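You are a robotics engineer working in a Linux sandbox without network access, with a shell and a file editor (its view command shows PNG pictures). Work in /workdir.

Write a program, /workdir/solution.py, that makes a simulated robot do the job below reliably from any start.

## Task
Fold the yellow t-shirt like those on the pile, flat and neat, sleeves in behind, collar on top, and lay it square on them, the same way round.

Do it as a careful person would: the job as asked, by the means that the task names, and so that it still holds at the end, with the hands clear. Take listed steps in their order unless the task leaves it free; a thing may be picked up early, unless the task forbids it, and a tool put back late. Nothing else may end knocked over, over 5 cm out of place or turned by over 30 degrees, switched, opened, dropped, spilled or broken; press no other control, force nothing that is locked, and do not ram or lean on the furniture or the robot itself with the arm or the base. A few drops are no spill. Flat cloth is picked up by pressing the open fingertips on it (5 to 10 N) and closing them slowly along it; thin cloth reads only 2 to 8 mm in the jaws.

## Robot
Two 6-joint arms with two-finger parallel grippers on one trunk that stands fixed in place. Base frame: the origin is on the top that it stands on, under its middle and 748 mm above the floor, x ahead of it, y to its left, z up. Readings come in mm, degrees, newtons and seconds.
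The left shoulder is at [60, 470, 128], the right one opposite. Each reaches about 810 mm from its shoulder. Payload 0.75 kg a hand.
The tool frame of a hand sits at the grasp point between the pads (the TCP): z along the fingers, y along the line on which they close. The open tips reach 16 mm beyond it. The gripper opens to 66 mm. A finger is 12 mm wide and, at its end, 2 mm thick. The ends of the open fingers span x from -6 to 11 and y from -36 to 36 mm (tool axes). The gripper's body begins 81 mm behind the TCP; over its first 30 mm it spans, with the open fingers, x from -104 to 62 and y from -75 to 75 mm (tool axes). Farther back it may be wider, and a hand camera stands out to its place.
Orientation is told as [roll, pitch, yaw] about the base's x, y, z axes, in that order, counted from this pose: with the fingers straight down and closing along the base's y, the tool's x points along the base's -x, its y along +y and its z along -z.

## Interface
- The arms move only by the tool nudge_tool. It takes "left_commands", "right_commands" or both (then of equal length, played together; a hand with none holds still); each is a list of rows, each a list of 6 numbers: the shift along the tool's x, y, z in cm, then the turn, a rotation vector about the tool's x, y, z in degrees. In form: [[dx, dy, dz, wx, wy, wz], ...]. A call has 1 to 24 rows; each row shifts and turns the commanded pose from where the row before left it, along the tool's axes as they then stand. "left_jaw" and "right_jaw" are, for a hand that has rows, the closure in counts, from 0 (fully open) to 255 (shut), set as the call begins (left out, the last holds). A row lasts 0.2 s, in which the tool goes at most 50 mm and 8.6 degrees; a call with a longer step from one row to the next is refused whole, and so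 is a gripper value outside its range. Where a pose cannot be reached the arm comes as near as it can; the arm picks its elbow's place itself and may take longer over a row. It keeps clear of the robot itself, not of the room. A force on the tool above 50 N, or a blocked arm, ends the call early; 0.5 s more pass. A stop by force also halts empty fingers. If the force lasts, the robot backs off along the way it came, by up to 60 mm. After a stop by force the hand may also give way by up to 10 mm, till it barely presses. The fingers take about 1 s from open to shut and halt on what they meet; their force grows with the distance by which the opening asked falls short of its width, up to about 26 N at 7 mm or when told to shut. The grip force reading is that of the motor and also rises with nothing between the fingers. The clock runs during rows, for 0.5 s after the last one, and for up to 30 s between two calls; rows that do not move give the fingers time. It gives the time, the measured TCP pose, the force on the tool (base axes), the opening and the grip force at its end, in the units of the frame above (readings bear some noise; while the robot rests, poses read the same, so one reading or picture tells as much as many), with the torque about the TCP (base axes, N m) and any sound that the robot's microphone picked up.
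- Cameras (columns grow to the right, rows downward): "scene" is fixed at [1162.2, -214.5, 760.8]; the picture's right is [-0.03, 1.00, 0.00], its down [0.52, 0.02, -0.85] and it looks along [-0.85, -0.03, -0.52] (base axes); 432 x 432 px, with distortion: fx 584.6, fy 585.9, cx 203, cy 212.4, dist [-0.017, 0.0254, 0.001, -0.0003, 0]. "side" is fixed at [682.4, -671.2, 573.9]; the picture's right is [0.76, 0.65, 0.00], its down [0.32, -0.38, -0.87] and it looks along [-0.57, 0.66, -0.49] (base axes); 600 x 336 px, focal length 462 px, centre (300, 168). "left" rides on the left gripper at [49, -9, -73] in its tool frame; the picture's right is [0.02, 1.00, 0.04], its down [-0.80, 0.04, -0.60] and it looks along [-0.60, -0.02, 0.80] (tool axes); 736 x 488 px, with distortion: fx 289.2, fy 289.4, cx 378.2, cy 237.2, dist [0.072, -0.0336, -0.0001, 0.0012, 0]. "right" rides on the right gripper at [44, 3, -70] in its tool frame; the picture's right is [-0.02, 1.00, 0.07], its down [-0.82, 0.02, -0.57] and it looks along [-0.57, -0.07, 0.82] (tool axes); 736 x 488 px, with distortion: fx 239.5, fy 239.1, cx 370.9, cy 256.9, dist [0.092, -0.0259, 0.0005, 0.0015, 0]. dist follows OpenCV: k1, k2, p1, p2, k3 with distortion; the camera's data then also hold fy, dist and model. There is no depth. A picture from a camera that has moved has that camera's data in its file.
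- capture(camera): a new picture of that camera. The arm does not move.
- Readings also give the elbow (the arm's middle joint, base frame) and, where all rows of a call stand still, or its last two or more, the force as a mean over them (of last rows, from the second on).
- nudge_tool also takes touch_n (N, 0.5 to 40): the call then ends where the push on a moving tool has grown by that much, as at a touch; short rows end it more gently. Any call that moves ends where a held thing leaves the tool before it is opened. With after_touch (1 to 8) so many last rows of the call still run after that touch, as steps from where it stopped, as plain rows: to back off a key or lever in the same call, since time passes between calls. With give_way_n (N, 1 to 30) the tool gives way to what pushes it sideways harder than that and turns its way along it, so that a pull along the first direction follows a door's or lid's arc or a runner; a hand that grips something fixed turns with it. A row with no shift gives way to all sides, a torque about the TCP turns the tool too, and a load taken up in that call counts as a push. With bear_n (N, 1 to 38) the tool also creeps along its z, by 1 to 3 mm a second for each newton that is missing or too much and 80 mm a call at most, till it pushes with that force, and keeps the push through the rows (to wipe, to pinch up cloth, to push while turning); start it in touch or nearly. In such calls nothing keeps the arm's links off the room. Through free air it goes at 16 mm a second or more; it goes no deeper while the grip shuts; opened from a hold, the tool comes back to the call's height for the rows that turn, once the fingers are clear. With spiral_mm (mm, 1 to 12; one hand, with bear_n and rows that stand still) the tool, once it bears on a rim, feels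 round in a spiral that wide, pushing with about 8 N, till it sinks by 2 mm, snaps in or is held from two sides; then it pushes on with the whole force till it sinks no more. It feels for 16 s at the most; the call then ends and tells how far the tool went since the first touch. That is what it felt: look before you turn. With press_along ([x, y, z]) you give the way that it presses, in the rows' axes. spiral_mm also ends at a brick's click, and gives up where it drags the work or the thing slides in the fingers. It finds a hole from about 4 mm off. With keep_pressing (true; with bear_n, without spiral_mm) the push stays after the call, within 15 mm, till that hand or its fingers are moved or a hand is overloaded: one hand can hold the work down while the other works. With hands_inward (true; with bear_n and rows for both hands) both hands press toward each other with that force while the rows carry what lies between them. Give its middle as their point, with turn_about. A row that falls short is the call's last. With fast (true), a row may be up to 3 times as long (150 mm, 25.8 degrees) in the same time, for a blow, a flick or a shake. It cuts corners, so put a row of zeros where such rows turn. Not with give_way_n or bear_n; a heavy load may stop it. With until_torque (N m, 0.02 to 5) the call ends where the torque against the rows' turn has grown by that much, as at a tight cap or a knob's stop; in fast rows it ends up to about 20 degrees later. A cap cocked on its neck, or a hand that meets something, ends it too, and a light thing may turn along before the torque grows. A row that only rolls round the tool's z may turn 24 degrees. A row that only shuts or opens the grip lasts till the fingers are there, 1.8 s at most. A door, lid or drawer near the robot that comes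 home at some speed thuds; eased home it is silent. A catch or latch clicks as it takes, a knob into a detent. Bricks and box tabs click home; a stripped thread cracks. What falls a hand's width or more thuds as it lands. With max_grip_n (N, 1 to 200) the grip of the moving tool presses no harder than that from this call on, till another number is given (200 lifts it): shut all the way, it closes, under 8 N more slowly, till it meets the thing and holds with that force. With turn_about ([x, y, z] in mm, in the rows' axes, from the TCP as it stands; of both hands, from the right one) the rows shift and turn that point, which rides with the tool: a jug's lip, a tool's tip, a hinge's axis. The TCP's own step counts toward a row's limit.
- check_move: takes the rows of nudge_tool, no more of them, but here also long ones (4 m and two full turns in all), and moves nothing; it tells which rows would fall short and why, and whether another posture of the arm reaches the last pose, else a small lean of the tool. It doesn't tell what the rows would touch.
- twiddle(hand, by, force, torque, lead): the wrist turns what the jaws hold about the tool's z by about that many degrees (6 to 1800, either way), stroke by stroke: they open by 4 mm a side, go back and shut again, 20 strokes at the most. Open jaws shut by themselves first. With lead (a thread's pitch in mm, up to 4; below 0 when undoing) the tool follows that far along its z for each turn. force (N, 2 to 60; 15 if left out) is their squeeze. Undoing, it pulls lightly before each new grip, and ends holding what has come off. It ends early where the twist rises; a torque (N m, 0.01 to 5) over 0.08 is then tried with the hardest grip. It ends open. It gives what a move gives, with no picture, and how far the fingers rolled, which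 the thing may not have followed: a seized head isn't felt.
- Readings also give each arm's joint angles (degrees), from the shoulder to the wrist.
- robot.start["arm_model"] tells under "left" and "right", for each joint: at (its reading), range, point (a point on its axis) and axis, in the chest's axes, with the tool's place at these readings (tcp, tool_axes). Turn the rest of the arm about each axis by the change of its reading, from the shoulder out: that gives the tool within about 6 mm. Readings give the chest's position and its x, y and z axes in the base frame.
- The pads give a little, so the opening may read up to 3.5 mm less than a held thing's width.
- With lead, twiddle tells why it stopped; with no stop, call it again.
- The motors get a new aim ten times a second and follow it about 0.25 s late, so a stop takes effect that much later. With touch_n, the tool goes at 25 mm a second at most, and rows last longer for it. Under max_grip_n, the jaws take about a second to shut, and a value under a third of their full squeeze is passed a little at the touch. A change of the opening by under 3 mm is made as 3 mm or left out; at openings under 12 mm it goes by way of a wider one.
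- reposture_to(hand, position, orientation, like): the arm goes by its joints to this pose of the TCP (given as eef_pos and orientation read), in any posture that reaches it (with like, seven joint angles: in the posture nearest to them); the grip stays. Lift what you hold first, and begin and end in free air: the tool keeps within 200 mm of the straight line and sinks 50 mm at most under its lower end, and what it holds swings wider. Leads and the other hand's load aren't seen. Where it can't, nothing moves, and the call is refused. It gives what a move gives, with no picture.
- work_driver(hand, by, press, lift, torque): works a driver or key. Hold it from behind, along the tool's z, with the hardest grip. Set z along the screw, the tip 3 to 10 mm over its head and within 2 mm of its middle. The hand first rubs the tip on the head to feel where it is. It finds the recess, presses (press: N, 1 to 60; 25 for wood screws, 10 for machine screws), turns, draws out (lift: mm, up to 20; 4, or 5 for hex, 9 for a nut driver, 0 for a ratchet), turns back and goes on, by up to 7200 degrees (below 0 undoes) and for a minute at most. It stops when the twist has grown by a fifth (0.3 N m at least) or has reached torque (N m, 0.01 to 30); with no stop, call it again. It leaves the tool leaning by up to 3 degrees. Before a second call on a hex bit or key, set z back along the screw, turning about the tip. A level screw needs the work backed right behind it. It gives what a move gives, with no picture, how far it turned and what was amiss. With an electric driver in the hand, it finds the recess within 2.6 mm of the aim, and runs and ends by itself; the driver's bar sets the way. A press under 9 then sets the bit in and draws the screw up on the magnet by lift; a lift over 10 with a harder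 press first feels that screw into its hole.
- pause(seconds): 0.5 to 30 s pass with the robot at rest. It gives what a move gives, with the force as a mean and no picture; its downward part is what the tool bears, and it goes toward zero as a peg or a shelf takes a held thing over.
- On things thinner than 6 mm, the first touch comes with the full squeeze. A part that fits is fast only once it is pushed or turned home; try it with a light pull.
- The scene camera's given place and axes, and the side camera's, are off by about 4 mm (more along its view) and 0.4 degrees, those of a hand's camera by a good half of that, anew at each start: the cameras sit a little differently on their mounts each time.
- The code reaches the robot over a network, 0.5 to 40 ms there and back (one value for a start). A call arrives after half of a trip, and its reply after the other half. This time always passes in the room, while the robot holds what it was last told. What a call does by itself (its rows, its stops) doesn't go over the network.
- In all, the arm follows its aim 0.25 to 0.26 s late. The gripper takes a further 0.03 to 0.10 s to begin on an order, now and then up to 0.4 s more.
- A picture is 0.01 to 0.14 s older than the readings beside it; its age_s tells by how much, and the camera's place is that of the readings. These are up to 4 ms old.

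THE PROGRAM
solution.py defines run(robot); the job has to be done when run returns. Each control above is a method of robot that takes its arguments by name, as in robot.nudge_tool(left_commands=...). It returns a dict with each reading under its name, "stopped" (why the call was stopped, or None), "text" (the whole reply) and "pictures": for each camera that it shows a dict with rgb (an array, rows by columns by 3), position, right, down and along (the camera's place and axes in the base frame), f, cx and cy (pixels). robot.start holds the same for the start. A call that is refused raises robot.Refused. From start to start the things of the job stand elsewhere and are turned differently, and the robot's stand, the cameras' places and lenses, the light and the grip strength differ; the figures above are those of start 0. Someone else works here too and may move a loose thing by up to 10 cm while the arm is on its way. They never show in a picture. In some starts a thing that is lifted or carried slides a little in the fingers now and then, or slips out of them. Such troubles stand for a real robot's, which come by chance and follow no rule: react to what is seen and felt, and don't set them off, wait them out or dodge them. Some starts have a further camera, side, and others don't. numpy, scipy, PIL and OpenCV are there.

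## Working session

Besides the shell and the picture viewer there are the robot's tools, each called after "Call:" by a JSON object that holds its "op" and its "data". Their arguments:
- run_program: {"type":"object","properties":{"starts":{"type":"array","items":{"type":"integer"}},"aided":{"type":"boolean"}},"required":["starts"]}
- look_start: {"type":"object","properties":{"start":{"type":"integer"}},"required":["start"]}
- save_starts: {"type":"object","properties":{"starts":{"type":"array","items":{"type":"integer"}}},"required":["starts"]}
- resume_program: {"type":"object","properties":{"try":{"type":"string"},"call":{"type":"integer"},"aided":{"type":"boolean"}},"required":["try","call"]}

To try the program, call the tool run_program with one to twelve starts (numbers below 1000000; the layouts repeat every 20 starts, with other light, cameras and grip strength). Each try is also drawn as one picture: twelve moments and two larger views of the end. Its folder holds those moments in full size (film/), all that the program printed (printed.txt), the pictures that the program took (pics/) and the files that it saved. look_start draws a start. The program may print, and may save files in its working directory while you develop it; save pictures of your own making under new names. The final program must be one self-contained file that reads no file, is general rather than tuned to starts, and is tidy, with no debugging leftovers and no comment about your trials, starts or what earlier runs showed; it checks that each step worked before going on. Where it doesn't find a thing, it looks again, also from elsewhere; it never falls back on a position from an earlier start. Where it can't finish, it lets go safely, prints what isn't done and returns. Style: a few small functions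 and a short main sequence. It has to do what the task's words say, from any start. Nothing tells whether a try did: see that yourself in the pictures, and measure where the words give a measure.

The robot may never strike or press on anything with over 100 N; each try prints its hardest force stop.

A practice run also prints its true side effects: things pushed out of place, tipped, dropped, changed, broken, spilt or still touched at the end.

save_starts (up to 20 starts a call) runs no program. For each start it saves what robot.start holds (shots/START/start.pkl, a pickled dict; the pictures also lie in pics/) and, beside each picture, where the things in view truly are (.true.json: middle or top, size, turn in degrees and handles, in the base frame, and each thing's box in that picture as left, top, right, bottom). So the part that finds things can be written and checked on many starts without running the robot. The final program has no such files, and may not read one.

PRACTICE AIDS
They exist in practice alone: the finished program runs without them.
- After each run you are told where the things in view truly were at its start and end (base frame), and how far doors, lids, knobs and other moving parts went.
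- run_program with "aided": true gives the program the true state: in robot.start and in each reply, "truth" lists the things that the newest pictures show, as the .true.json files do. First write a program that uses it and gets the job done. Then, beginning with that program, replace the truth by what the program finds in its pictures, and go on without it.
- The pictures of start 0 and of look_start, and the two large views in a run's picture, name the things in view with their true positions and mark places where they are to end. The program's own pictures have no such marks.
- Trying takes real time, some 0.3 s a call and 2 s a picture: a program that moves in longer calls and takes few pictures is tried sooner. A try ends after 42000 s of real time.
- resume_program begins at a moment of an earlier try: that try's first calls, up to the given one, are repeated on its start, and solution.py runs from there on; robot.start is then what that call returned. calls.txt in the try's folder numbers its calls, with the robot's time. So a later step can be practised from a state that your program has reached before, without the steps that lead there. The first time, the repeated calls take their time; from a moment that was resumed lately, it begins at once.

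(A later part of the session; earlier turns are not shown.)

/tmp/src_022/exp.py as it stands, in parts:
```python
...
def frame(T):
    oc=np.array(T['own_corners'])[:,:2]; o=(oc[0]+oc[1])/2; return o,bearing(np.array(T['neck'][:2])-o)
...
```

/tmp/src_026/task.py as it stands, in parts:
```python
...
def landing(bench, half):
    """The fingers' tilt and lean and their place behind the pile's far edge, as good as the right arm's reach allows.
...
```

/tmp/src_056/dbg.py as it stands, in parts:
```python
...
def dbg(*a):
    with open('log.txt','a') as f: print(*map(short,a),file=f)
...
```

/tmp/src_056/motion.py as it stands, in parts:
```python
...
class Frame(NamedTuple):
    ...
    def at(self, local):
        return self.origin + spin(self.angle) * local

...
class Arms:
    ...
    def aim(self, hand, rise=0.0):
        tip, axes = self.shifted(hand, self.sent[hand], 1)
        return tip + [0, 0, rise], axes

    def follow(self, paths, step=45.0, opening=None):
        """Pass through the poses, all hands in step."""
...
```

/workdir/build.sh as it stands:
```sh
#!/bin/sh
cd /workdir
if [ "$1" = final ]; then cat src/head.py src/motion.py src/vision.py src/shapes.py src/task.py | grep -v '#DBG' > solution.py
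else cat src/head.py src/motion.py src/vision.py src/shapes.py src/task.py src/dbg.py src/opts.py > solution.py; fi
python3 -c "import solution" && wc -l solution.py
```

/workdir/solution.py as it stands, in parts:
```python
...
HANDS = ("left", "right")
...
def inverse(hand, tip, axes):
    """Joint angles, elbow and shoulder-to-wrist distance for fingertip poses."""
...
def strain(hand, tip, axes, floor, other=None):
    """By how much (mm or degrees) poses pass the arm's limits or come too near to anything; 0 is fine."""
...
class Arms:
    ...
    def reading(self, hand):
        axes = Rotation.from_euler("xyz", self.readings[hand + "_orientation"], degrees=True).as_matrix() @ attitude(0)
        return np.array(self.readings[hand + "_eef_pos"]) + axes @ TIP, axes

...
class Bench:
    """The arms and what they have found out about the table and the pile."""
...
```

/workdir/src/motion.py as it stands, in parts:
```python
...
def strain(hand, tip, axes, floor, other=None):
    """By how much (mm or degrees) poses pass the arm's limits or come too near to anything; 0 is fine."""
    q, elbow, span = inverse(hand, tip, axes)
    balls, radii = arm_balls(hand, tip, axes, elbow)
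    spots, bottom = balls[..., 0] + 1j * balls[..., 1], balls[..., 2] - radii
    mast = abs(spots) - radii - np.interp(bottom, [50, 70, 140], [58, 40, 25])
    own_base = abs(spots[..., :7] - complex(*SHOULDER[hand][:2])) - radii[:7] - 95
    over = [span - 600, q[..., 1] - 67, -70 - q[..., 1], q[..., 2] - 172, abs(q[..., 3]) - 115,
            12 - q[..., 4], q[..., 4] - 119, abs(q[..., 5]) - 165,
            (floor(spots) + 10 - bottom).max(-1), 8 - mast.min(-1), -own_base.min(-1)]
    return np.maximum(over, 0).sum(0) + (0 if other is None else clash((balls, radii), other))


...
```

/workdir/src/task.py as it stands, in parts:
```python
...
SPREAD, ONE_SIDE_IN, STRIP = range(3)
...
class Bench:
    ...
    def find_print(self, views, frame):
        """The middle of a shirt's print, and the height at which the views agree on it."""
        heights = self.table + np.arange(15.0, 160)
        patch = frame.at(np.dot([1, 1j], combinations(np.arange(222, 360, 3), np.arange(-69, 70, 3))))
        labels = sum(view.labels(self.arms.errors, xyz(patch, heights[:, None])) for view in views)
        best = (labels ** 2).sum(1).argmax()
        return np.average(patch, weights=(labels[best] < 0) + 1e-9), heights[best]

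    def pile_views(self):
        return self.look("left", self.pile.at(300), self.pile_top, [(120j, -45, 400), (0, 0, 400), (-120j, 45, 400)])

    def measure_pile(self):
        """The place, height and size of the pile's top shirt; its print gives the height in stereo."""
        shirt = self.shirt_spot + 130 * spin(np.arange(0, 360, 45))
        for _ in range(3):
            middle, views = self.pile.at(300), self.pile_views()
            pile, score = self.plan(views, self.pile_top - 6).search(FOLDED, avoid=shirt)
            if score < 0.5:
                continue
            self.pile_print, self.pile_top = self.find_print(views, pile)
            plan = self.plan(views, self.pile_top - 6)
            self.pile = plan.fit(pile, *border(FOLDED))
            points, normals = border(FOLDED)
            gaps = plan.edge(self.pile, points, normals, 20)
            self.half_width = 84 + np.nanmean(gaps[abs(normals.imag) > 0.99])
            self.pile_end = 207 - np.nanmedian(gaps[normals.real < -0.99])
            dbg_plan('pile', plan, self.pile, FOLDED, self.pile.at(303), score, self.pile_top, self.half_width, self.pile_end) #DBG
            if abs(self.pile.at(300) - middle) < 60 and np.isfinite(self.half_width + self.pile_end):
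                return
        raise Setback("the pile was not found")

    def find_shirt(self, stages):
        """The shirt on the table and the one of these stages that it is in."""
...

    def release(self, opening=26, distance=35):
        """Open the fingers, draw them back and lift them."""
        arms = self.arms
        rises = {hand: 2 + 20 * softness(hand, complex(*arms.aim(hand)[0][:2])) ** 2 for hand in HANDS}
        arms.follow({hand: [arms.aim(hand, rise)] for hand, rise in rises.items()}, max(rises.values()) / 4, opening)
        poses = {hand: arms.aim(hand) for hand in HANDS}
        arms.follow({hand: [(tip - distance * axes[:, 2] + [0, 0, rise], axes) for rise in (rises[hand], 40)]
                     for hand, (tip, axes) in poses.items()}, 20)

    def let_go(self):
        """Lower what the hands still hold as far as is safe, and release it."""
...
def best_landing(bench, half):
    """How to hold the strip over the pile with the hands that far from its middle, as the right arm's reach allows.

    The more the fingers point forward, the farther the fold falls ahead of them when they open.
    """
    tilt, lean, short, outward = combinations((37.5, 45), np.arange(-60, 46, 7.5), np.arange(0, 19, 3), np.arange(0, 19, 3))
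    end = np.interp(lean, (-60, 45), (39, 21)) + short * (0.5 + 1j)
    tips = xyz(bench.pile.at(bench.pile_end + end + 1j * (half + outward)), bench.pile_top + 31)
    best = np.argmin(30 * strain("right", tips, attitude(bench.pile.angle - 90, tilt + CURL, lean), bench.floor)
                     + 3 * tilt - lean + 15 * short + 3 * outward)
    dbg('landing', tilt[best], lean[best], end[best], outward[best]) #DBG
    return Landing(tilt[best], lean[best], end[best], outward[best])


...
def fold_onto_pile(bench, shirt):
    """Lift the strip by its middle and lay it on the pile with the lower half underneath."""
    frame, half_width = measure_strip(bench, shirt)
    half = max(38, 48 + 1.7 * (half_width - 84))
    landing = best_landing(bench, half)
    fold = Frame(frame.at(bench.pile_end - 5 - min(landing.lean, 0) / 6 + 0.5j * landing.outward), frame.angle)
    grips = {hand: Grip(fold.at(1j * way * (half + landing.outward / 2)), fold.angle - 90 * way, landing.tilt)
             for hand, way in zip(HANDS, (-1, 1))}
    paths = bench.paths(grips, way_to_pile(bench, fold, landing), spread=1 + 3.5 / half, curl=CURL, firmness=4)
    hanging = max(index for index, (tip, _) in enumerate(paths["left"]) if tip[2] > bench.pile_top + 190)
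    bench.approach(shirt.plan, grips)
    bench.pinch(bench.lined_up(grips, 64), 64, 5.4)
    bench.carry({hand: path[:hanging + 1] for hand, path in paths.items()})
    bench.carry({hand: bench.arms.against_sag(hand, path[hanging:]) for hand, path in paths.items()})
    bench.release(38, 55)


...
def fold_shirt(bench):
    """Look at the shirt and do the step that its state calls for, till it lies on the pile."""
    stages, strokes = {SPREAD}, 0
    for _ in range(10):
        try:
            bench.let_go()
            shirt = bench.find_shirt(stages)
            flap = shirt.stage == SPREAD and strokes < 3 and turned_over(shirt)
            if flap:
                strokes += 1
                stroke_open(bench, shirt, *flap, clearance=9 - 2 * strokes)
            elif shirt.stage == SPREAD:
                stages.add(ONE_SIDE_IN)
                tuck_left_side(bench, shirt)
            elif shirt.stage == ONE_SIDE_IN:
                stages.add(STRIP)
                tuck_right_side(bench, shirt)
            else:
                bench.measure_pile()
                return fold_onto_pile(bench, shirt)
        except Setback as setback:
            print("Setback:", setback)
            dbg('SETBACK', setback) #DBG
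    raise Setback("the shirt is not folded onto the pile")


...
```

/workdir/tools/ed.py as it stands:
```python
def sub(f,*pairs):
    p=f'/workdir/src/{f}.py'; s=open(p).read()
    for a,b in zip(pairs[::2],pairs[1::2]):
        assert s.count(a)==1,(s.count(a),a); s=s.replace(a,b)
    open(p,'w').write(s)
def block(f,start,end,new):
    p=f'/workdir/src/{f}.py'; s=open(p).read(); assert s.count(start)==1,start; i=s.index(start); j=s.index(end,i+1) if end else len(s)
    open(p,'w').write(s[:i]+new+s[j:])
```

View /workdir/view/b.png

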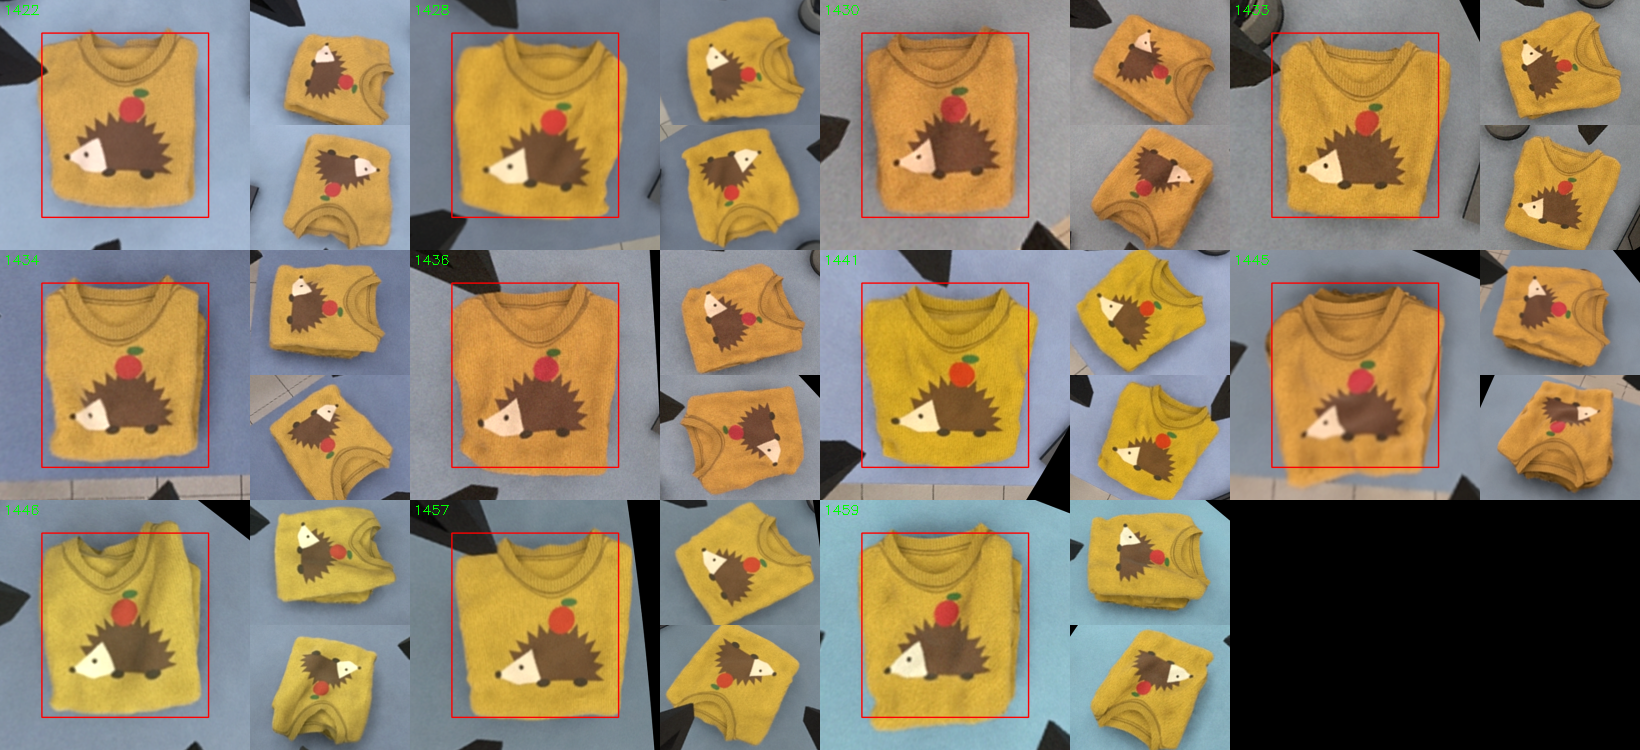

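View /workdir/runs/057_start1438/film.png

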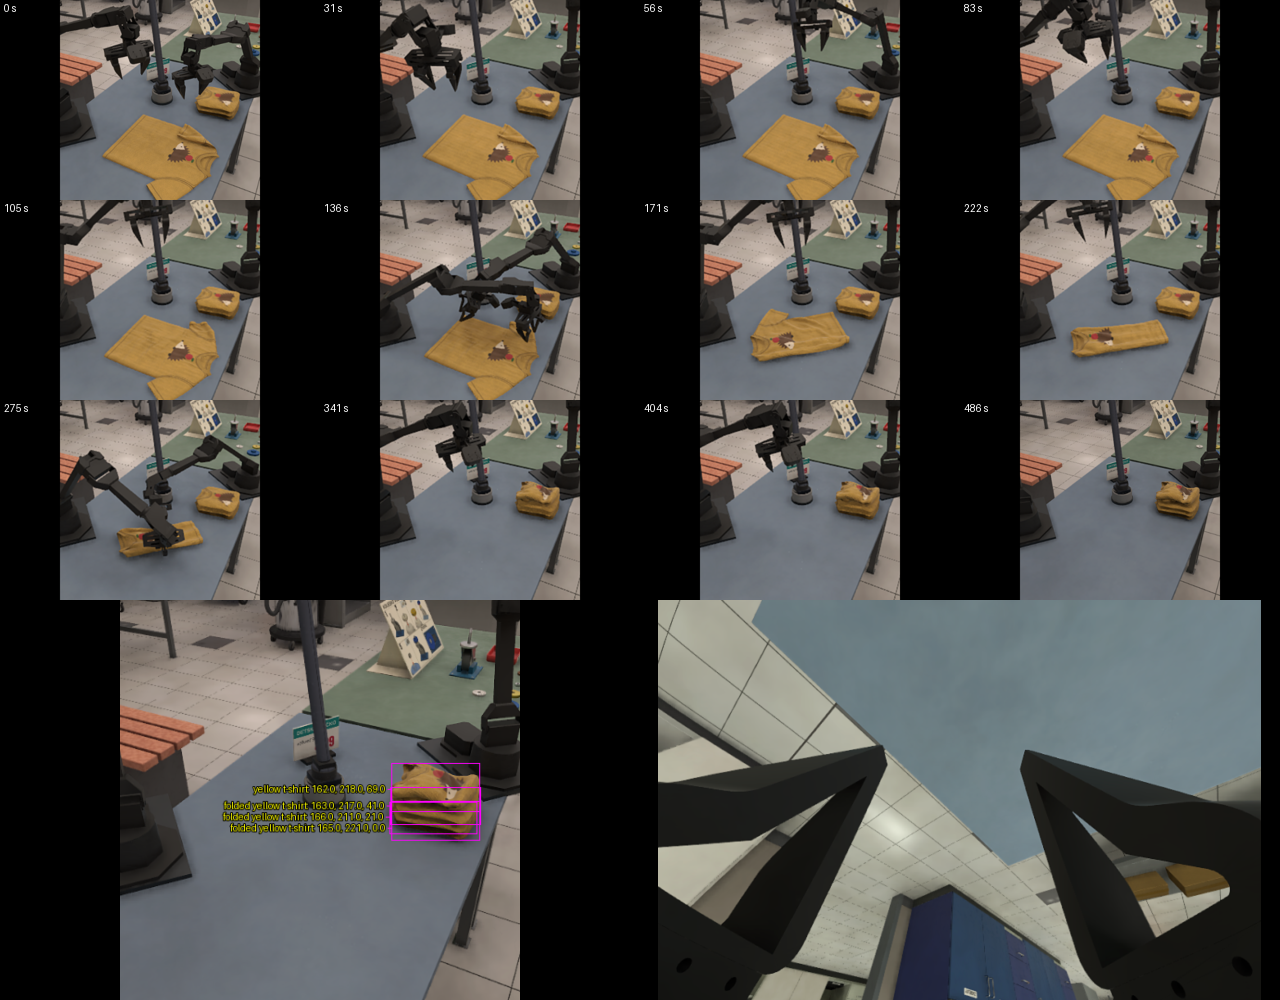

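```bash
cd /workdir && cat exp.sh src/exp2.py; cat tools/strips.py; cat src/dbg.py | head -40; python3 tools/strips.py 1446 1459 1438 1419
```

```text
#!/bin/sh
cd /workdir; ./build.sh; cat src/exp.py >> solution.py
python3 - $1 >> solution.py <<'P'
import sys
L=open(f'/workdir/runs/{sys.argv[1]}/log.txt').read().split('\n')
print('LINES=',[[l for l in L if l.startswith(k)][-1] for k in('calib','pile')])
P

def held(robot):
    B=Bench(robot); B.pile=Frame(900+900j,0); grips={}
    tips={h:B.arms.reading(h)[0] for h in HANDS}; B.table=np.mean([t[2] for t in tips.values()])-6
    for h in HANDS:
        R=B.arms.reading(h)[1]; yaw=np.degrees(np.arctan2(R[1,1],R[0,1]))-90
        grips[h]=Grip(complex(*tips[h][:2]),yaw,7.5*round(np.degrees(np.arcsin((complex(*R[:2,2])/spin(yaw)).real))/7.5))
    B.arms.sent={h:(tips[h]-[0,0,12*softness(h,grips[h].spot)],B.arms.reading(h)[1]) for h in HANDS}
    l,r=grips['left'].spot,grips['right'].spot
    return B,grips,Frame((l+r)/2,np.angle(r-l,deg=True)-90)
def state(B,tag,cam='side'):
    l,r=(B.arms.reading(h)[0] for h in HANDS); F=Frame(complex(*(l+r)[:2])/2,np.angle(complex(*(r-l)[:2]),deg=True)-90)
    for t in B.robot.capture(camera=cam).get('truth',[]):
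        if t['name'].startswith('yellow'):
            c=np.array(t['own_corners']+[t['neck']]); q=F.local(c[:,0]+1j*c[:,1])
            print(tag,'z%d'%((l+r)[2]/2),'ovl %d'%(q[2]-q[3]).imag,'hem %d %d'%tuple(q[:2].imag),'neck %d'%q[4].imag,end='; ')
"""top views of the shirt at each look of the right hand (raw poses), for final-build runs"""
import sys,glob,json,cv2,numpy as np
sys.path.insert(0,'/workdir'); sys.path.insert(0,'/workdir/tools')
import solution as S
from sheet import sheet
from segcmp import pic,TIP,AX
from fake import truth
def view(f):
    v=S.View('left',pic(f),TIP,AX); k=json.load(open(f[:-4]+'.json'))
    v.pose=lambda e:(np.array(k['position']),np.array([k['right'],k['down'],k['along']]).T); v.bgr=cv2.imread(f); return v
def warp(v,P):
    eye,ax=v.pose(0); uv=np.nan_to_num(v.pixels((P-eye)@ax),nan=-9).astype(np.float32); im=cv2.remap(v.bgr,uv,None,2)
    return np.clip(im*(215/np.percentile(im.max(2),92)),0,255).astype(np.uint8)
ims=[];L=[]
for n in sys.argv[1:]:
    d=sorted(glob.glob(f'/workdir/runs/*_start{n}'))[-1]
    fs=[f for f in sorted(glob.glob(d+'/pics/*right.png'))]; z=[json.load(open(f[:-4]+'.json'))['position'][2] for f in fs]
    low=[i for i in range(len(fs)) if z[i]<200][-3:]; P=truth(int(n))[1]; h=P['centre'][2]-42
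    for stage,i in enumerate(low):
        best=None
        for f in fs[i-2:i]:
            v=view(f); p=S.Plan([v],0,h); o=S.trimmed(*[81]*stage); F,s=p.search(o,avoid=complex(*P['centre'][:2])+120*S.spin(np.arange(0,360,45)))
            if best is None or s>best[0]: best=s,F,v
        s,F,v=best; Lc=np.arange(430,-40,-1.)[:,None]+1j*np.arange(250 if stage==0 else 130,-250 if stage<2 else -130,-1.); im=warp(v,S.xyz(F.at(Lc),h)).copy()
        cv2.polylines(im,[np.int32(np.c_[Lc[0,0].imag-o.imag,430-o.real])],True,(0,0,255))
        row=im if stage==0 else np.hstack([row,im])
    ims.append(row); L.append(n)
sheet(ims,'/workdir/view/a.png',2,800,L)


import time, pickle
T0=time.time(); NPLAN=[0]
np.set_printoptions(linewidth=250,suppress=True,precision=1,legacy='1.25')
def short(x):
    if isinstance(x,(complex,np.complexfloating)): return f'({x.real:.0f},{x.imag:.0f})'
    if isinstance(x,(float,np.floating)): return f'{x:.2f}' if abs(x)<2 else f'{x:.1f}'
    if isinstance(x,dict): return '{'+' '.join(f'{k}:{short(v)}' for k,v in x.items())+'}'
    if isinstance(x,(tuple,list)): return '['+' '.join(map(short,x))+']'
    return str(x)
def dbg(*a):
    with open('log.txt','a') as f: print(*map(short,a),file=f)
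def log_move(a, poses):
    l=a.readings; out=[f"[{time.time()-T0:.0f}] t{l['clock']}"]
    for h in poses:
        p,R=a.reading(h)
        out+=[h[0],a.aim(h)[0].round().astype(int),'e',(p-a.sent[h][0]).round().astype(int),round(np.degrees(Rotation.from_matrix(R@a.sent[h][1].T).magnitude())),'Fz',str(l[h+'_force'][2]),'w',str(l[h+'_grip_width']),'|']
    dbg(*out,l['stopped'] or '',*[x for x in l['text'].split('\n') if 'short' in x or 'reach' in x or 'sound' in x or 'slid' in x])
def dbg_view(v,p): v.rgb=p['rgb']; return v
def dbg_warp(views,errors,P):
    acc=np.zeros(P.shape); n=np.zeros(P.shape[:2]+(1,))
    for v in views:
        eye,ax=v.pose(errors); uv=np.nan_to_num(v.pixels((P-eye)@ax),nan=-9).astype(np.float32)
        w=((cv2.remap(v.label,uv,None,0)!=0)+1e-4)[...,None]*np.where(n>.5,1e-6,1); acc+=w*cv2.remap(np.ascontiguousarray(v.rgb),uv,None,2); n+=w
    im=(acc/n)[...,::-1]; return np.clip(im*(215/np.percentile(im[...,2],92)),0,255).astype(np.uint8).copy()
def dbg_plan(name,plan,frame,outline,*info):
    dbg(name,frame,*info); views,errors,h=plan.dbg
    L=np.arange(440,-50,-1.)[:,None]+1j*np.arange(270,-270,-1.); im=dbg_warp(views,errors,xyz(frame.at(L),h))
    cv2.polylines(im,[np.int32(np.c_[270-outline.imag,440-outline.real])],True,(0,0,255)); NPLAN[0]+=1
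    cv2.imwrite(f'plan{NPLAN[0]:02d}_{name}.png',im)
def dbg_edges(plan,frame,stage):
    P=np.dot([1,1j],combinations(np.arange(222,340,2),np.arange(-68,69,2))); c=np.average(P,weights=(plan.cloth(frame.at(P))<0)+1e-9); A=np.array([25,190,345])
    dbg('edges',stage,c,*([82+plan.edge(frame,A+82j*s,1j*s,45) for s in (1,-1)][:stage]))
def dbg_snap(bench):
    r=bench.robot.capture(camera='scene')
    if 'side' in bench.robot.start['pictures']: bench.robot.capture(camera='side')
    for t in r.get('truth',[]):
        if t['name'].startswith('yellow'): dbg('   T',{k:t[k] for k in('own_corners','neck','top_z')})
def dbg_truth(bench):
```

View /workdir/view/a.png

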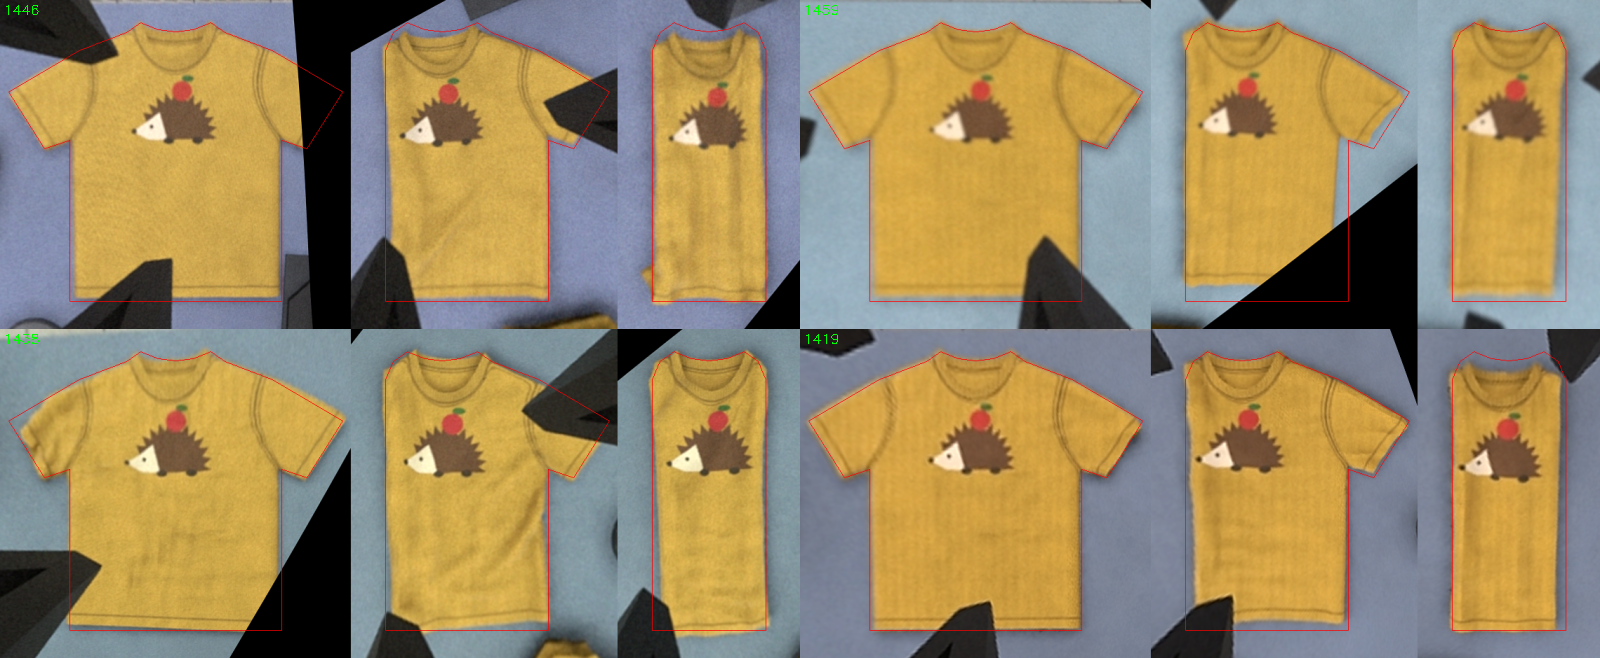

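```bash
cd /workdir && ./build.sh final && cat >> solution.py <<'E'


def run(robot):
    print(robot.start['text'][:1500])
    B = Bench(robot); A = B.arms
    for h in HANDS:
        tip, axes = A.reading(h)
        print(h, tip.round(), axes[:, 2].round(2), inverse(h, tip, axes)[0].round())
        for back, rise in ((0, 10), (18, 2), (36, 4), (55, 6), (55, 40), (36, 40), (18, 40), (0, 40)):
            d = -back * axes[:, 2] + [0, 0, rise]
            r = robot.check_move(**{h + "_commands": [[*(axes.T @ d / 10).tolist(), 0, 0, 0]]})
            print(' ', back, rise, inverse(h, tip + d, axes)[0].round(), 'strain', strain(h, tip + d, axes, lambda s: 0 * s.real).round(1), r['text'][:260].replace('\n', ' '))
E
```

```text
1002 solution.py
```

Call:
{"op": "resume_program", "data": {"try": "057_start1438", "call": 125}}

```text
start 1438: the program ran to its end; ended at 290 s after 17 calls; force stops 0; side effects: child tee is still touched; picture: runs/058_start1438/film.png
truly, at the start (base frame, mm): yellow t-shirt middle [342.0, -121.0, -7.0], its own corners (two of the hem, then the upper outer ends) [[90.0, -127.0, -8.0], [281.0, -360.0, -8.0], [567.0, -223.0, -8.0], [298.0, -45.0, 7.0]], the middle of its top edge [474.0, 2.0, -8.0], 96% lying open; folded yellow t-shirt middle [162.0, 217.0, 41.0], turned 132.0 degrees; folded yellow t-shirt middle [166.0, 212.0, 21.0], turned 133.0 degrees; folded yellow t-shirt middle [165.0, 221.0, 0.0], turned 131.0 degrees
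truly, at the end (base frame, mm): yellow t-shirt middle [162.0, 217.0, 69.0], its own corners (two of the hem, then the upper outer ends) [[125.0, 143.0, 57.0], [114.0, 176.0, 73.0], [150.0, 145.0, 78.0], [127.0, 216.0, 63.0]], the middle of its top edge [87.0, 174.0, 55.0], 23% lying open; folded yellow t-shirt middle [163.0, 217.0, 41.0], turned 132.0 degrees; folded yellow t-shirt middle [166.0, 211.0, 21.0], turned 133.0 degrees; folded yellow t-shirt middle [165.0, 221.0, 0.0], turned 131.0 degrees; price stand middle [-200.0, 60.0, 46.0], turned 101.0 degrees
ht_force: [3.9, 8.6, -0.4]
right_moment: [0.02, -0.07, -0.07]
right_grip_width: 37.8
right_grasp_force: 0.1
right_joint angles: [62.8, 57.3, 0.0, 39.4, 56.9, 59.8, -113.6]
right_elbow: [189.8, -217.0, 240.0]
left joints allow a turn about the tool's z of: [0.0, -50.0]
right joints allow a turn about the tool's z of: [280.0, -60.0]
chest position: [0.1, -0.2, 128.1]
chest axes: [[1.0, 0.0, 0.0], [0.0, 1.0, 0.0], [0.0, 0.0, 1.0]]
left [178. 305.  80.] [ 0.89 -0.23 -0.4 ] [-122.  -11.  164.   64.   77. -111.]
  0 10 [-122.  -15.  163.   63.   79. -107.] strain 13.3 every row is in reach
  18 2 [-128.  -13.  162.   58.   81. -109.] strain 21.7 left hand would fall short: row 1 (row 1: the arm would meet the robot's body; short by 19.0 mm and 0.0 degrees; no clear posture reaches the last pose from here; it does with the tool turned by [-2.0, 11.0, -10.0] degrees about the base axes)
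  36 4 [-134.  -15.  160.   53.   86. -108.] strain 27.9 left hand would fall short: row 1 (row 1: the arm would meet the robot's body; short by 38.0 mm and 0.0 degrees; another posture of the arm reaches the last pose)
  55 6 [-139.  -15.  158.   49.   90. -107.] strain 31.8 left hand would fall short: row 1 (row 1: the arm would meet the robot's body; short by 58.0 mm and 0.0 degrees; another posture of the arm reaches the last pose)
  55 40 [-139.  -23.  155.   49.   98.  -99.] strain 31.8 left hand would fall short: row 1 (row 1: the arm would meet the robot's body; short by 80.0 mm and 0.0 degrees; another posture of the arm reaches the last pose)
  36 40 [-134.  -24.  157.   53.   93.  -98.] strain 27.9 every row is in reach
  18 40 [-128.  -24.  159.   57.   89.  -97.] strain 21.7 every row is in reach
  0 40 [-122.  -24.  161.   62.   84.  -97.] strain 13.3 every row is in reach
right [234. 204.  89.] [-0.44  0.73 -0.53] [  63.   57.   40.   57.   60. -114.]
  0 10 [  63.   57.   39.   56.   61. -112.] strain 0.0 every row is in reach
  18 2 [  61.   54.   44.   58.   60. -115.] strain 0.0 every row is in reach
  36 4 [  60.   51.   48.   58.   61. -117.] strain 0.0 every row is in reach
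  55 6 [  59.   48.   51.   58.   62. -118.] strain 0.0 every row is in reach
  55 40 [  59.   47.   46.   56.   65. -112.] strain 0.0 every row is in reach
  36 40 [  60.   50.   43.   56.   64. -111.] strain 0.0 every row is in reach
  18 40 [  61.   53.   39.   55.   64. -109.] strain 0.0 every row is in reach
  0 40 [  63.   56.   34.   54.   64. -107.] strain 0.0 every row is in reach
```

```bash
cd /workdir && python3 - <<'E'
exec(open('tools/ed.py').read())
sub('task','''        poses = {hand: arms.aim(hand) for hand in HANDS}
        arms.follow({hand: [(tip - distance * axes[:, 2] + [0, 0, rise], axes) for rise in (rises[hand], 40)]
                     for hand, (tip, axes) in poses.items()}, 20)
''','''        arms.follow({hand: self.retreat(hand, distance, rise) for hand, rise in rises.items()}, 20)
''',
'''    def release(self, opening=26''','''    def retreat(self, hand, distance, rise):
        """Poses back along the fingers and then up; the less room the arm has behind it, the sooner they rise."""
        tip, axes = self.arms.aim(hand)
        backs = np.linspace(0, distance, 6)
        back = backs[strain(hand, tip - backs[:, None] * axes[:, 2] + [0, 0, 20], axes, self.floor) < 12].max(initial=0)
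        dbg('retreat', hand, back, strain(hand, tip - backs[:, None] * axes[:, 2] + [0, 0, 20], axes, self.floor)) #DBG
        return [(tip - back * axes[:, 2] + [0, 0, up], axes) for up in (min(rise + distance - back, 35), 40)]

    def release(self, opening=26''',
'''    def measure_pile(self):''','''    def pile_has_grown(self):
        return self.find_print(self.pile_views(), self.pile)[1] > self.pile_top + 12

    def measure_pile(self):''',
'''    stages, strokes = {SPREAD}, 0
''','''    stages, strokes, carried = {SPREAD}, 0, False
''',
'''            bench.let_go()
            shirt = bench.find_shirt(stages)
''','''            bench.let_go()
            if carried and bench.pile_has_grown():
                return
            shirt = bench.find_shirt(stages)
''',
'''                bench.measure_pile()
                return fold_onto_pile(bench, shirt)
''','''                bench.measure_pile()
                carried = True
                fold_onto_pile(bench, shirt)
                return
''',
"(39, 21)","(42, 21)",
"    fold = Frame(frame.at(bench.pile_end - 5 - min(landing.lean, 0) / 6 + 0.5j * landing.outward), frame.angle)",
"    fold = Frame(frame.at(bench.pile_end - 3 - min(landing.lean, 0) / 6 + (0.35 + 0.5j) * landing.outward), frame.angle)")
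sub('motion',"radii[:7] - 95","radii[:7] - 100")
E
./build.sh; cat tools/fake.py | tail -25; mkdir -p /tmp/fk; for n in 0 1 2 3 4 5 6 8 9 10 11 12 13 14 15 16 17 18 19; do mkdir -p /tmp/fk/$n; rm -f /tmp/fk/$n/log.txt; done; nproc
```

```text
1103 solution.py
                o=np.concatenate([np.linspace(a,b,20) for a,b in zip(o,o[1:])]); q=(S.xyz(f.at(o),z)-e)@A; q=q[q[:,2]>5]
                if len(q)>2: cv2.fillPoly(im,[np.int32(16*(q[:,:2]/q[:,2:]*[k['f'],k['fy']]+[k['cx'],k['cy']]))],col,shift=4)
        k['rgb']=im; return dict(s.r,pictures={camera:k})
    def nudge_tool(s,**k):
        t=[complex(*s.tip(h)[:2]) for h in S.HANDS]
        if k.get('left_jaw')==193: s.cut=None
        if k.get("right_jaw")==255 and not s.held: s.held=[s.f.local(x) for x in t]; s.high=0
        elif s.held and k.get('right_jaw',255)<255:
            a,b=s.held; ang=np.angle((t[1]-t[0])/(b-a),deg=True); s.f=S.Frame(t[0]-S.spin(ang)*a,ang); s.held=None
            if s.high>100:
                pass
                if abs(a-b)<200: s.lim[2]=a.real+10; s.sz=s.z+80
                else: s.lim[int(a.imag<0)]=max(82,abs(a.imag)-8)
        for h in S.HANDS:
            p,R=s.pose(h)
            for r in k.get(h+'_commands',[]):
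                assert np.linalg.norm(r[:3])<=5 and np.linalg.norm(r[3:])<=8.6,r
                p=p+R@r[:3]*10; R=R@Rotation.from_rotvec(r[3:],degrees=True).as_matrix(); n=len(k[h+'_commands']); s.high=max(getattr(s,'high',0),p[2])
            s.r[h+'_eef_pos']=p; s.r[h+'_orientation']=Rotation.from_matrix(R@D).as_euler('xyz',degrees=True)
            s.r[h+'_force']=[0,0,10. if s.tip(h)[2]<s.z+4 else 0]
            if h+'_jaw' in k: s.r[h+'_grip_width']=max(6,round(66*(1-k[h+'_jaw']/255)))
        s.r['clock']=round(s.r['clock']+.5+.2*n,1); return s.r
if __name__=='__main__':
    for n in sys.argv[1:]:
        os.system(f'rm -rf /tmp/fake{n}; mkdir /tmp/fake{n}'); os.chdir(f'/tmp/fake{n}'); t=time.time(); f=Fake(int(n)); S.run(f); print(n,'clock',f.r['clock'],'cpu',round(time.time()-t))
2
```

```bash
cd /workdir && export OMP_NUM_THREADS=1; (timeout 550 python3 tools/fake.py 0 1 2 3 4 5 6 8 9 10 > /tmp/f1.txt 2>&1 &  timeout 550 python3 tools/fake.py 11 12 13 14 15 16 17 18 19 > /tmp/f2.txt 2>&1; wait); cat /tmp/f1.txt /tmp/f2.txt | grep -v 'sticks out' | tr '\n' ';'; echo; for n in 0 1 2 3 4 5 6 8 9 10 11 12 13 14 15 16 17 18 19; do echo "== $n $(grep landing /tmp/fake$n/log.txt)"; grep retreat /tmp/fake$n/log.txt | grep -v '\[0. 0. 0. 0. 0. 0.\]'; done
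```

```text
0 clock 276.1 cpu 15;1 clock 253.8 cpu 12;2 clock 263.4 cpu 13;3 clock 273.7 cpu 13;4 clock 259.9 cpu 13;5 clock 268.4 cpu 16;6 clock 266.5 cpu 18;8 clock 314.3 cpu 18;9 clock 254.8 cpu 14;10 clock 284.8 cpu 16;11 clock 275.4 cpu 14;12 clock 253.9 cpu 11;13 clock 268.9 cpu 12;14 clock 259.3 cpu 12;15 clock 271.3 cpu 15;16 clock 254.6 cpu 14;17 clock 264.0 cpu 21;18 clock 298.4 cpu 18;19 clock 245.4 cpu 13;
== 0 landing 37.5 45.0 (21,0) 0
retreat left 35.0 [0.  0.  0.  0.  0.5 3.4]
retreat right 55.0 [0.6 0.  0.  0.  0.  0. ]
== 1 landing 37.5 -15.0 (33,0) 0
retreat left 14.0 [ 7.   8.9 10.8 12.9 15.  17.1]
retreat left 33.0 [ 0.   0.   1.2  7.2 12.8 18. ]
== 2 landing 37.5 45.0 (21,0) 0
retreat left 35.0 [0.  0.  0.  0.  0.8 2.7]
== 3 landing 37.5 -22.5 (34,0) 0
retreat left 35.0 [0.  0.  0.  0.  0.  0.5]
retreat right 55.0 [2.4 0.  0.  0.  0.  0. ]
== 4 landing 37.5 45.0 (21,0) 0
retreat left 28.0 [ 0.   2.2  5.2  8.3 11.5 14.7]
== 5 landing 37.5 -60.0 (42,0) 0
retreat left 21.0 [ 3.4  5.6  7.8 10.  12.4 14.8]
== 6 landing 37.5 45.0 (21,0) 0
retreat left 35.0 [3.8 4.  4.3 4.6 5.  5.5]
== 8 landing 37.5 22.5 (26,0) 0
retreat left 28.0 [ 3.1  5.1  7.3  9.5 11.8 14.2]
retreat left 22.0 [ 0.   4.   9.5 15.  20.5 26. ]
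== 9 landing 37.5 45.0 (21,0) 0
retreat left 35.0 [2.7 3.3 4.  4.8 5.7 6.6]
== 10 landing 37.5 0.00 (30,0) 0
retreat left 35.0 [7.4 7.7 8.  8.5 9.  9.6]
== 11 landing 37.5 45.0 (21,0) 0
retreat left 35.0 [0.  0.  0.  0.  0.  4.1]
retreat left 35.0 [0.  0.  0.  0.  0.  0.9]
== 12 landing 37.5 -37.5 (38,0) 0
retreat right 55.0 [0.9 0.  0.  0.  0.  0. ]
== 13 landing 37.5 45.0 (21,0) 0
retreat left 7.0 [ 4.  11.  14.6 18.4 22.4 26.8]
retreat left 55.0 [0.  0.  0.  0.4 3.9 7.4]
== 14 landing 37.5 22.5 (26,0) 0
retreat left 21.0 [ 0.3  3.3  6.3  9.5 12.6 15.9]
== 15 landing 37.5 -7.5 (32,0) 0
retreat left 28.0 [ 2.8  4.9  7.   9.2 11.5 13.8]
retreat left 55.0 [ 0.   0.   3.4  6.9  9.8 12. ]
== 16 landing 37.5 7.5 (28,0) 0
retreat left 35.0 [0.  0.  0.  0.  0.5 1.8]
retreat left 55.0 [ 0.   0.   2.3  5.5  8.3 10.8]
retreat right 55.0 [1.4 0.  0.  0.  0.  0. ]
== 17 landing 37.5 22.5 (26,0) 0
retreat left 11.0 [ 0.   6.6 14.9 23.2 31.3 39.4]
retreat right 55.0 [2.7 1.9 1.3 1.  0.8 0.8]
== 18 landing 37.5 -22.5 (34,0) 0
retreat left 14.0 [ 2.8  6.6 11.  13.3 15.8 18.3]
retreat left 33.0 [ 0.   4.2  8.4 11.9 14.7 16.8]
== 19 landing 37.5 -45.0 (39,0) 6
retreat left 14.0 [ 0.   0.   5.6 16.5 20.7 25. ]
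retreat right 35.0 [0.  0.  0.2 1.9 3.6 5.4]
retreat right 55.0 [7.4 0.  0.  0.  0.  0. ]
```

```bash
cd /workdir && python3 - <<'E'
exec(open('tools/ed.py').read())
sub('task','''        back = backs[strain(hand, tip - backs[:, None] * axes[:, 2] + [0, 0, 20], axes, self.floor) < 12].max(initial=0)
        dbg('retreat', hand, back, strain(hand, tip - backs[:, None] * axes[:, 2] + [0, 0, 20], axes, self.floor)) #DBG
''','''        strains = [strain(hand, start - backs[:, None] * way[:, 2] + [0, 0, 20], way, self.floor)
                   for start, way in ((tip, axes), self.arms.sent[hand])]
        back = backs[np.max(strains, 0) < 20].max(initial=0)
        dbg('retreat', hand, back, strains) #DBG
''')
E
./build.sh; OMP_NUM_THREADS=1 python3 tools/fake.py 18; grep retreat /tmp/fake18/log.txt
```

```text
1105 solution.py
Not done: the shirt sticks out over the edge of the pile
18 clock 298.6 cpu 14
retreat left 35.0 [[0. 0. 0. 0. 0. 0.] [0. 0. 0. 0. 0. 0.]]
retreat right 35.0 [[0. 0. 0. 0. 0. 0.] [0. 0. 0. 0. 0. 0.]]
retreat left 35.0 [[ 2.8  6.6 11.  13.3 15.8 18.3] [ 2.7  6.5 11.  13.3 15.8 18.3]]
retreat right 35.0 [[0. 0. 0. 0. 0. 0.] [0. 0. 0. 0. 0. 0.]]
retreat left 35.0 [[0. 0. 0. 0. 0. 0.] [0. 0. 0. 0. 0. 0.]]
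retreat right 35.0 [[0. 0. 0. 0. 0. 0.] [0. 0. 0. 0. 0. 0.]]
retreat left 55.0 [[ 0.   4.2  8.4 11.9 14.7 16.8] [ 0.   4.5  8.6 12.1 15.  17.1]]
retreat right 55.0 [[0. 0. 0. 0. 0. 0.] [0. 0. 0. 0. 0. 0.]]
```

Call:
{"op": "run_program", "data": {"starts": [1438,1446,1459,1445,1457,1441,1428,1419], "aided": true}}

```text
start 1438: the program ran to its end; ended at 347 s after 157 calls; force stops 0; side effects: none; picture: runs/059_start1438/film.png
truly, at the start (base frame, mm): yellow t-shirt middle [342.0, -121.0, -7.0], its own corners (two of the hem, then the upper outer ends) [[90.0, -127.0, -8.0], [281.0, -360.0, -8.0], [567.0, -223.0, -8.0], [298.0, -45.0, 7.0]], the middle of its top edge [474.0, 2.0, -8.0], 96% lying open; folded yellow t-shirt middle [162.0, 217.0, 41.0], turned 132.0 degrees; folded yellow t-shirt middle [166.0, 212.0, 21.0], turned 133.0 degrees; folded yellow t-shirt middle [165.0, 221.0, 0.0], turned 131.0 degrees
truly, at the end (base frame, mm): yellow t-shirt middle [163.0, 221.0, 64.0], its own corners (two of the hem, then the upper outer ends) [[134.0, 134.0, 55.0], [96.0, 190.0, 55.0], [160.0, 158.0, 69.0], [128.0, 216.0, 61.0]], the middle of its top edge [91.0, 159.0, 53.0], 25% lying open; folded yellow t-shirt middle [166.0, 221.0, 41.0], turned 133.0 degrees; folded yellow t-shirt middle [170.0, 214.0, 21.0], turned 134.0 degrees; folded yellow t-shirt middle [169.0, 224.0, 0.0], turned 132.0 degrees

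start 1446: the program ran to its end; ended at 298 s after 133 calls; force stops 0; side effects: none; picture: runs/059_start1446/film.png
truly, at the start (base frame, mm): yellow t-shirt middle [303.0, -195.0, -1.0], its own corners (two of the hem, then the upper outer ends) [[90.0, -56.0, -1.0], [106.0, -356.0, -1.0], [416.0, -420.0, 0.0], [391.0, 40.0, 0.0]], the middle of its top edge [483.0, -185.0, -1.0], 100% lying open; folded yellow t-shirt middle [245.0, 168.0, 48.0], turned 73.0 degrees; folded yellow t-shirt middle [246.0, 164.0, 27.0], turned 74.0 degrees; folded yellow t-shirt middle [253.0, 168.0, 7.0], turned 71.0 degrees
truly, at the end (base frame, mm): yellow t-shirt middle [255.0, 167.0, 72.0], its own corners (two of the hem, then the upper outer ends) [[176.0, 172.0, 65.0], [180.0, 184.0, 64.0], [191.0, 153.0, 78.0], [234.0, 219.0, 77.0]], the middle of its top edge [156.0, 195.0, 73.0], 26% lying open; folded yellow t-shirt middle [245.0, 168.0, 48.0], turned 73.0 degrees; folded yellow t-shirt middle [246.0, 164.0, 27.0], turned 74.0 degrees; folded yellow t-shirt middle [253.0, 168.0, 7.0], turned 71.0 degrees

start 1459: the program ran to its end; ended at 288 s after 128 calls; force stops 0; side effects: none; picture: runs/059_start1459/film.png
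truly, at the start (base frame, mm): yellow t-shirt middle [439.0, -103.0, 2.0], its own corners (two of the hem, then the upper outer ends) [[241.0, 56.0, 1.0], [232.0, -245.0, 1.0], [520.0, -334.0, 3.0], [552.0, 122.0, 2.0]], the middle of its top edge [617.0, -113.0, 1.0], 100% lying open; folded yellow t-shirt middle [427.0, 272.0, 50.0], turned 81.0 degrees; folded yellow t-shirt middle [425.0, 267.0, 30.0], turned 82.0 degrees; folded yellow t-shirt middle [432.0, 272.0, 9.0], turned 80.0 degrees
truly, at the end (base frame, mm): yellow t-shirt middle [435.0, 270.0, 73.0], its own corners (two of the hem, then the upper outer ends) [[357.0, 275.0, 64.0], [371.0, 353.0, 64.0], [383.0, 232.0, 83.0], [375.0, 305.0, 71.0]], the middle of its top edge [337.0, 276.0, 62.0], 28% lying open; price stand middle [197.0, 441.0, 55.0], turned 92.0 degrees; folded yellow t-shirt middle [427.0, 272.0, 50.0], turned 81.0 degrees; folded yellow t-shirt middle [425.0, 267.0, 30.0], turned 82.0 degrees; folded yellow t-shirt middle [432.0, 272.0, 9.0], turned 80.0 degrees

start 1445: the program ran to its end; ended at 292 s after 129 calls; force stops 0; side effects: none; picture: runs/059_start1445/film.png
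truly, at the start (base frame, mm): yellow t-shirt middle [419.0, -193.0, -3.0], its own corners (two of the hem, then the upper outer ends) [[228.0, -34.0, -4.0], [209.0, -333.0, -4.0], [435.0, -291.0, 16.0], [540.0, 23.0, -4.0]], the middle of its top edge [599.0, -213.0, -4.0], 98% lying open; folded yellow t-shirt middle [498.0, 200.0, 45.0], turned 91.0 degrees; folded yellow t-shirt middle [497.0, 192.0, 24.0], turned 92.0 degrees; folded yellow t-shirt middle [502.0, 200.0, 4.0], turned 89.0 degrees; price stand middle [112.0, 328.0, 50.0], turned 26.0 degrees
truly, at the end (base frame, mm): yellow t-shirt middle [510.0, 206.0, 68.0], its own corners (two of the hem, then the upper outer ends) [[452.0, 104.0, 58.0], [414.0, 264.0, 59.0], [452.0, 191.0, 67.0], [465.0, 220.0, 61.0]], the middle of its top edge [422.0, 200.0, 56.0], 27% lying open; price stand middle [112.0, 328.0, 50.0], turned 26.0 degrees; folded yellow t-shirt middle [498.0, 200.0, 45.0], turned 91.0 degrees; folded yellow t-shirt middle [497.0, 192.0, 24.0], turned 92.0 degrees; folded yellow t-shirt middle [502.0, 200.0, 4.0], turned 89.0 degrees

start 1457: the program ran to its end; ended at 292 s after 129 calls; force stops 0; side effects: none; picture: runs/059_start1457/film.png
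truly, at the start (base frame, mm): yellow t-shirt middle [290.0, -190.0, -2.0], its own corners (two of the hem, then the upper outer ends) [[80.0, -48.0, -3.0], [92.0, -349.0, -2.0], [401.0, -416.0, -2.0], [382.0, 44.0, -2.0]], the middle of its top edge [470.0, -183.0, -3.0], 100% lying open; folded yellow t-shirt middle [212.0, 150.0, 46.0], turned 119.0 degrees; folded yellow t-shirt middle [215.0, 146.0, 25.0], turned 120.0 degrees; folded yellow t-shirt middle [217.0, 152.0, 5.0], turned 117.0 degrees
truly, at the end (base frame, mm): yellow t-shirt middle [212.0, 164.0, 70.0], its own corners (two of the hem, then the upper outer ends) [[178.0, 119.0, 58.0], [134.0, 136.0, 70.0], [184.0, 107.0, 76.0], [170.0, 138.0, 66.0]], the middle of its top edge [126.0, 120.0, 59.0], 28% lying open; folded yellow t-shirt middle [211.0, 161.0, 46.0], turned 121.0 degrees; folded yellow t-shirt middle [214.0, 159.0, 25.0], turned 122.0 degrees; folded yellow t-shirt middle [216.0, 165.0, 5.0], turned 120.0 degrees

start 1441: the program ran to its end; ended at 319 s after 139 calls; force stops 0; side effects: none; picture: runs/059_start1441/film.png
truly, at the start (base frame, mm): yellow t-shirt middle [352.0, -143.0, -6.0], its own corners (two of the hem, then the upper outer ends) [[99.0, -159.0, -7.0], [292.0, -390.0, -6.0], [578.0, -255.0, -5.0], [282.0, 98.0, -5.0]], the middle of its top edge [491.0, -27.0, -7.0], 100% lying open; folded yellow t-shirt middle [168.0, 196.0, 42.0], turned 132.0 degrees; folded yellow t-shirt middle [171.0, 190.0, 22.0], turned 133.0 degrees; folded yellow t-shirt middle [170.0, 200.0, 1.0], turned 131.0 degrees
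truly, at the end (base frame, mm): yellow t-shirt middle [166.0, 197.0, 65.0], its own corners (two of the hem, then the upper outer ends) [[117.0, 127.0, 59.0], [80.0, 173.0, 65.0], [155.0, 135.0, 75.0], [124.0, 182.0, 61.0]], the middle of its top edge [98.0, 137.0, 54.0], 26% lying open; folded yellow t-shirt middle [168.0, 196.0, 42.0], turned 132.0 degrees; folded yellow t-shirt middle [171.0, 190.0, 22.0], turned 133.0 degrees; folded yellow t-shirt middle [170.0, 200.0, 1.0], turned 131.0 degrees

start 1428: the program ran to its end; ended at 338 s after 155 calls; force stops 0; side effects: none; picture: runs/059_start1428/film.png
truly, at the start (base frame, mm): yellow t-shirt middle [348.0, -135.0, -5.0], its own corners (two of the hem, then the upper outer ends) [[98.0, -148.0, -6.0], [291.0, -372.0, -6.0], [576.0, -231.0, -6.0], [280.0, -76.0, 6.0]], the middle of its top edge [480.0, -8.0, -6.0], 94% lying open; folded yellow t-shirt middle [154.0, 187.0, 43.0], turned 118.0 degrees; folded yellow t-shirt middle [156.0, 183.0, 22.0], turned 119.0 degrees; folded yellow t-shirt middle [159.0, 192.0, 2.0], turned 117.0 degrees
truly, at the end (base frame, mm): yellow t-shirt middle [156.0, 193.0, 66.0], its own corners (two of the hem, then the upper outer ends) [[81.0, 139.0, 59.0], [88.0, 162.0, 64.0], [139.0, 153.0, 67.0], [112.0, 194.0, 64.0]], the middle of its top edge [68.0, 158.0, 60.0], 26% lying open; folded yellow t-shirt middle [154.0, 187.0, 43.0], turned 118.0 degrees; folded yellow t-shirt middle [156.0, 184.0, 22.0], turned 119.0 degrees; folded yellow t-shirt middle [159.0, 192.0, 2.0], turned 117.0 degrees

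start 1419: the program ran to its end; ended at 304 s after 138 calls; force stops 0; side effects: none; picture: runs/059_start1419/film.png
truly, at the start (base frame, mm): yellow t-shirt middle [439.0, -103.0, 2.0], its own corners (two of the hem, then the upper outer ends) [[241.0, 56.0, 1.0], [232.0, -245.0, 1.0], [520.0, -334.0, 3.0], [552.0, 122.0, 2.0]], the middle of its top edge [617.0, -113.0, 1.0], 100% lying open; folded yellow t-shirt middle [427.0, 272.0, 50.0], turned 81.0 degrees; folded yellow t-shirt middle [425.0, 267.0, 30.0], turned 82.0 degrees; folded yellow t-shirt middle [432.0, 273.0, 9.0], turned 80.0 degrees
truly, at the end (base frame, mm): yellow t-shirt middle [437.0, 269.0, 74.0], its own corners (two of the hem, then the upper outer ends) [[359.0, 250.0, 62.0], [343.0, 320.0, 75.0], [400.0, 235.0, 79.0], [409.0, 320.0, 72.0]], the middle of its top edge [348.0, 292.0, 78.0], 26% lying open; price stand middle [197.0, 441.0, 55.0], turned 92.0 degrees; folded yellow t-shirt middle [427.0, 272.0, 50.0], turned 81.0 degrees; folded yellow t-shirt middle [425.0, 267.0, 30.0], turned 82.0 degrees; folded yellow t-shirt middle [432.0, 273.0, 9.0], turned 80.0 degrees
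```

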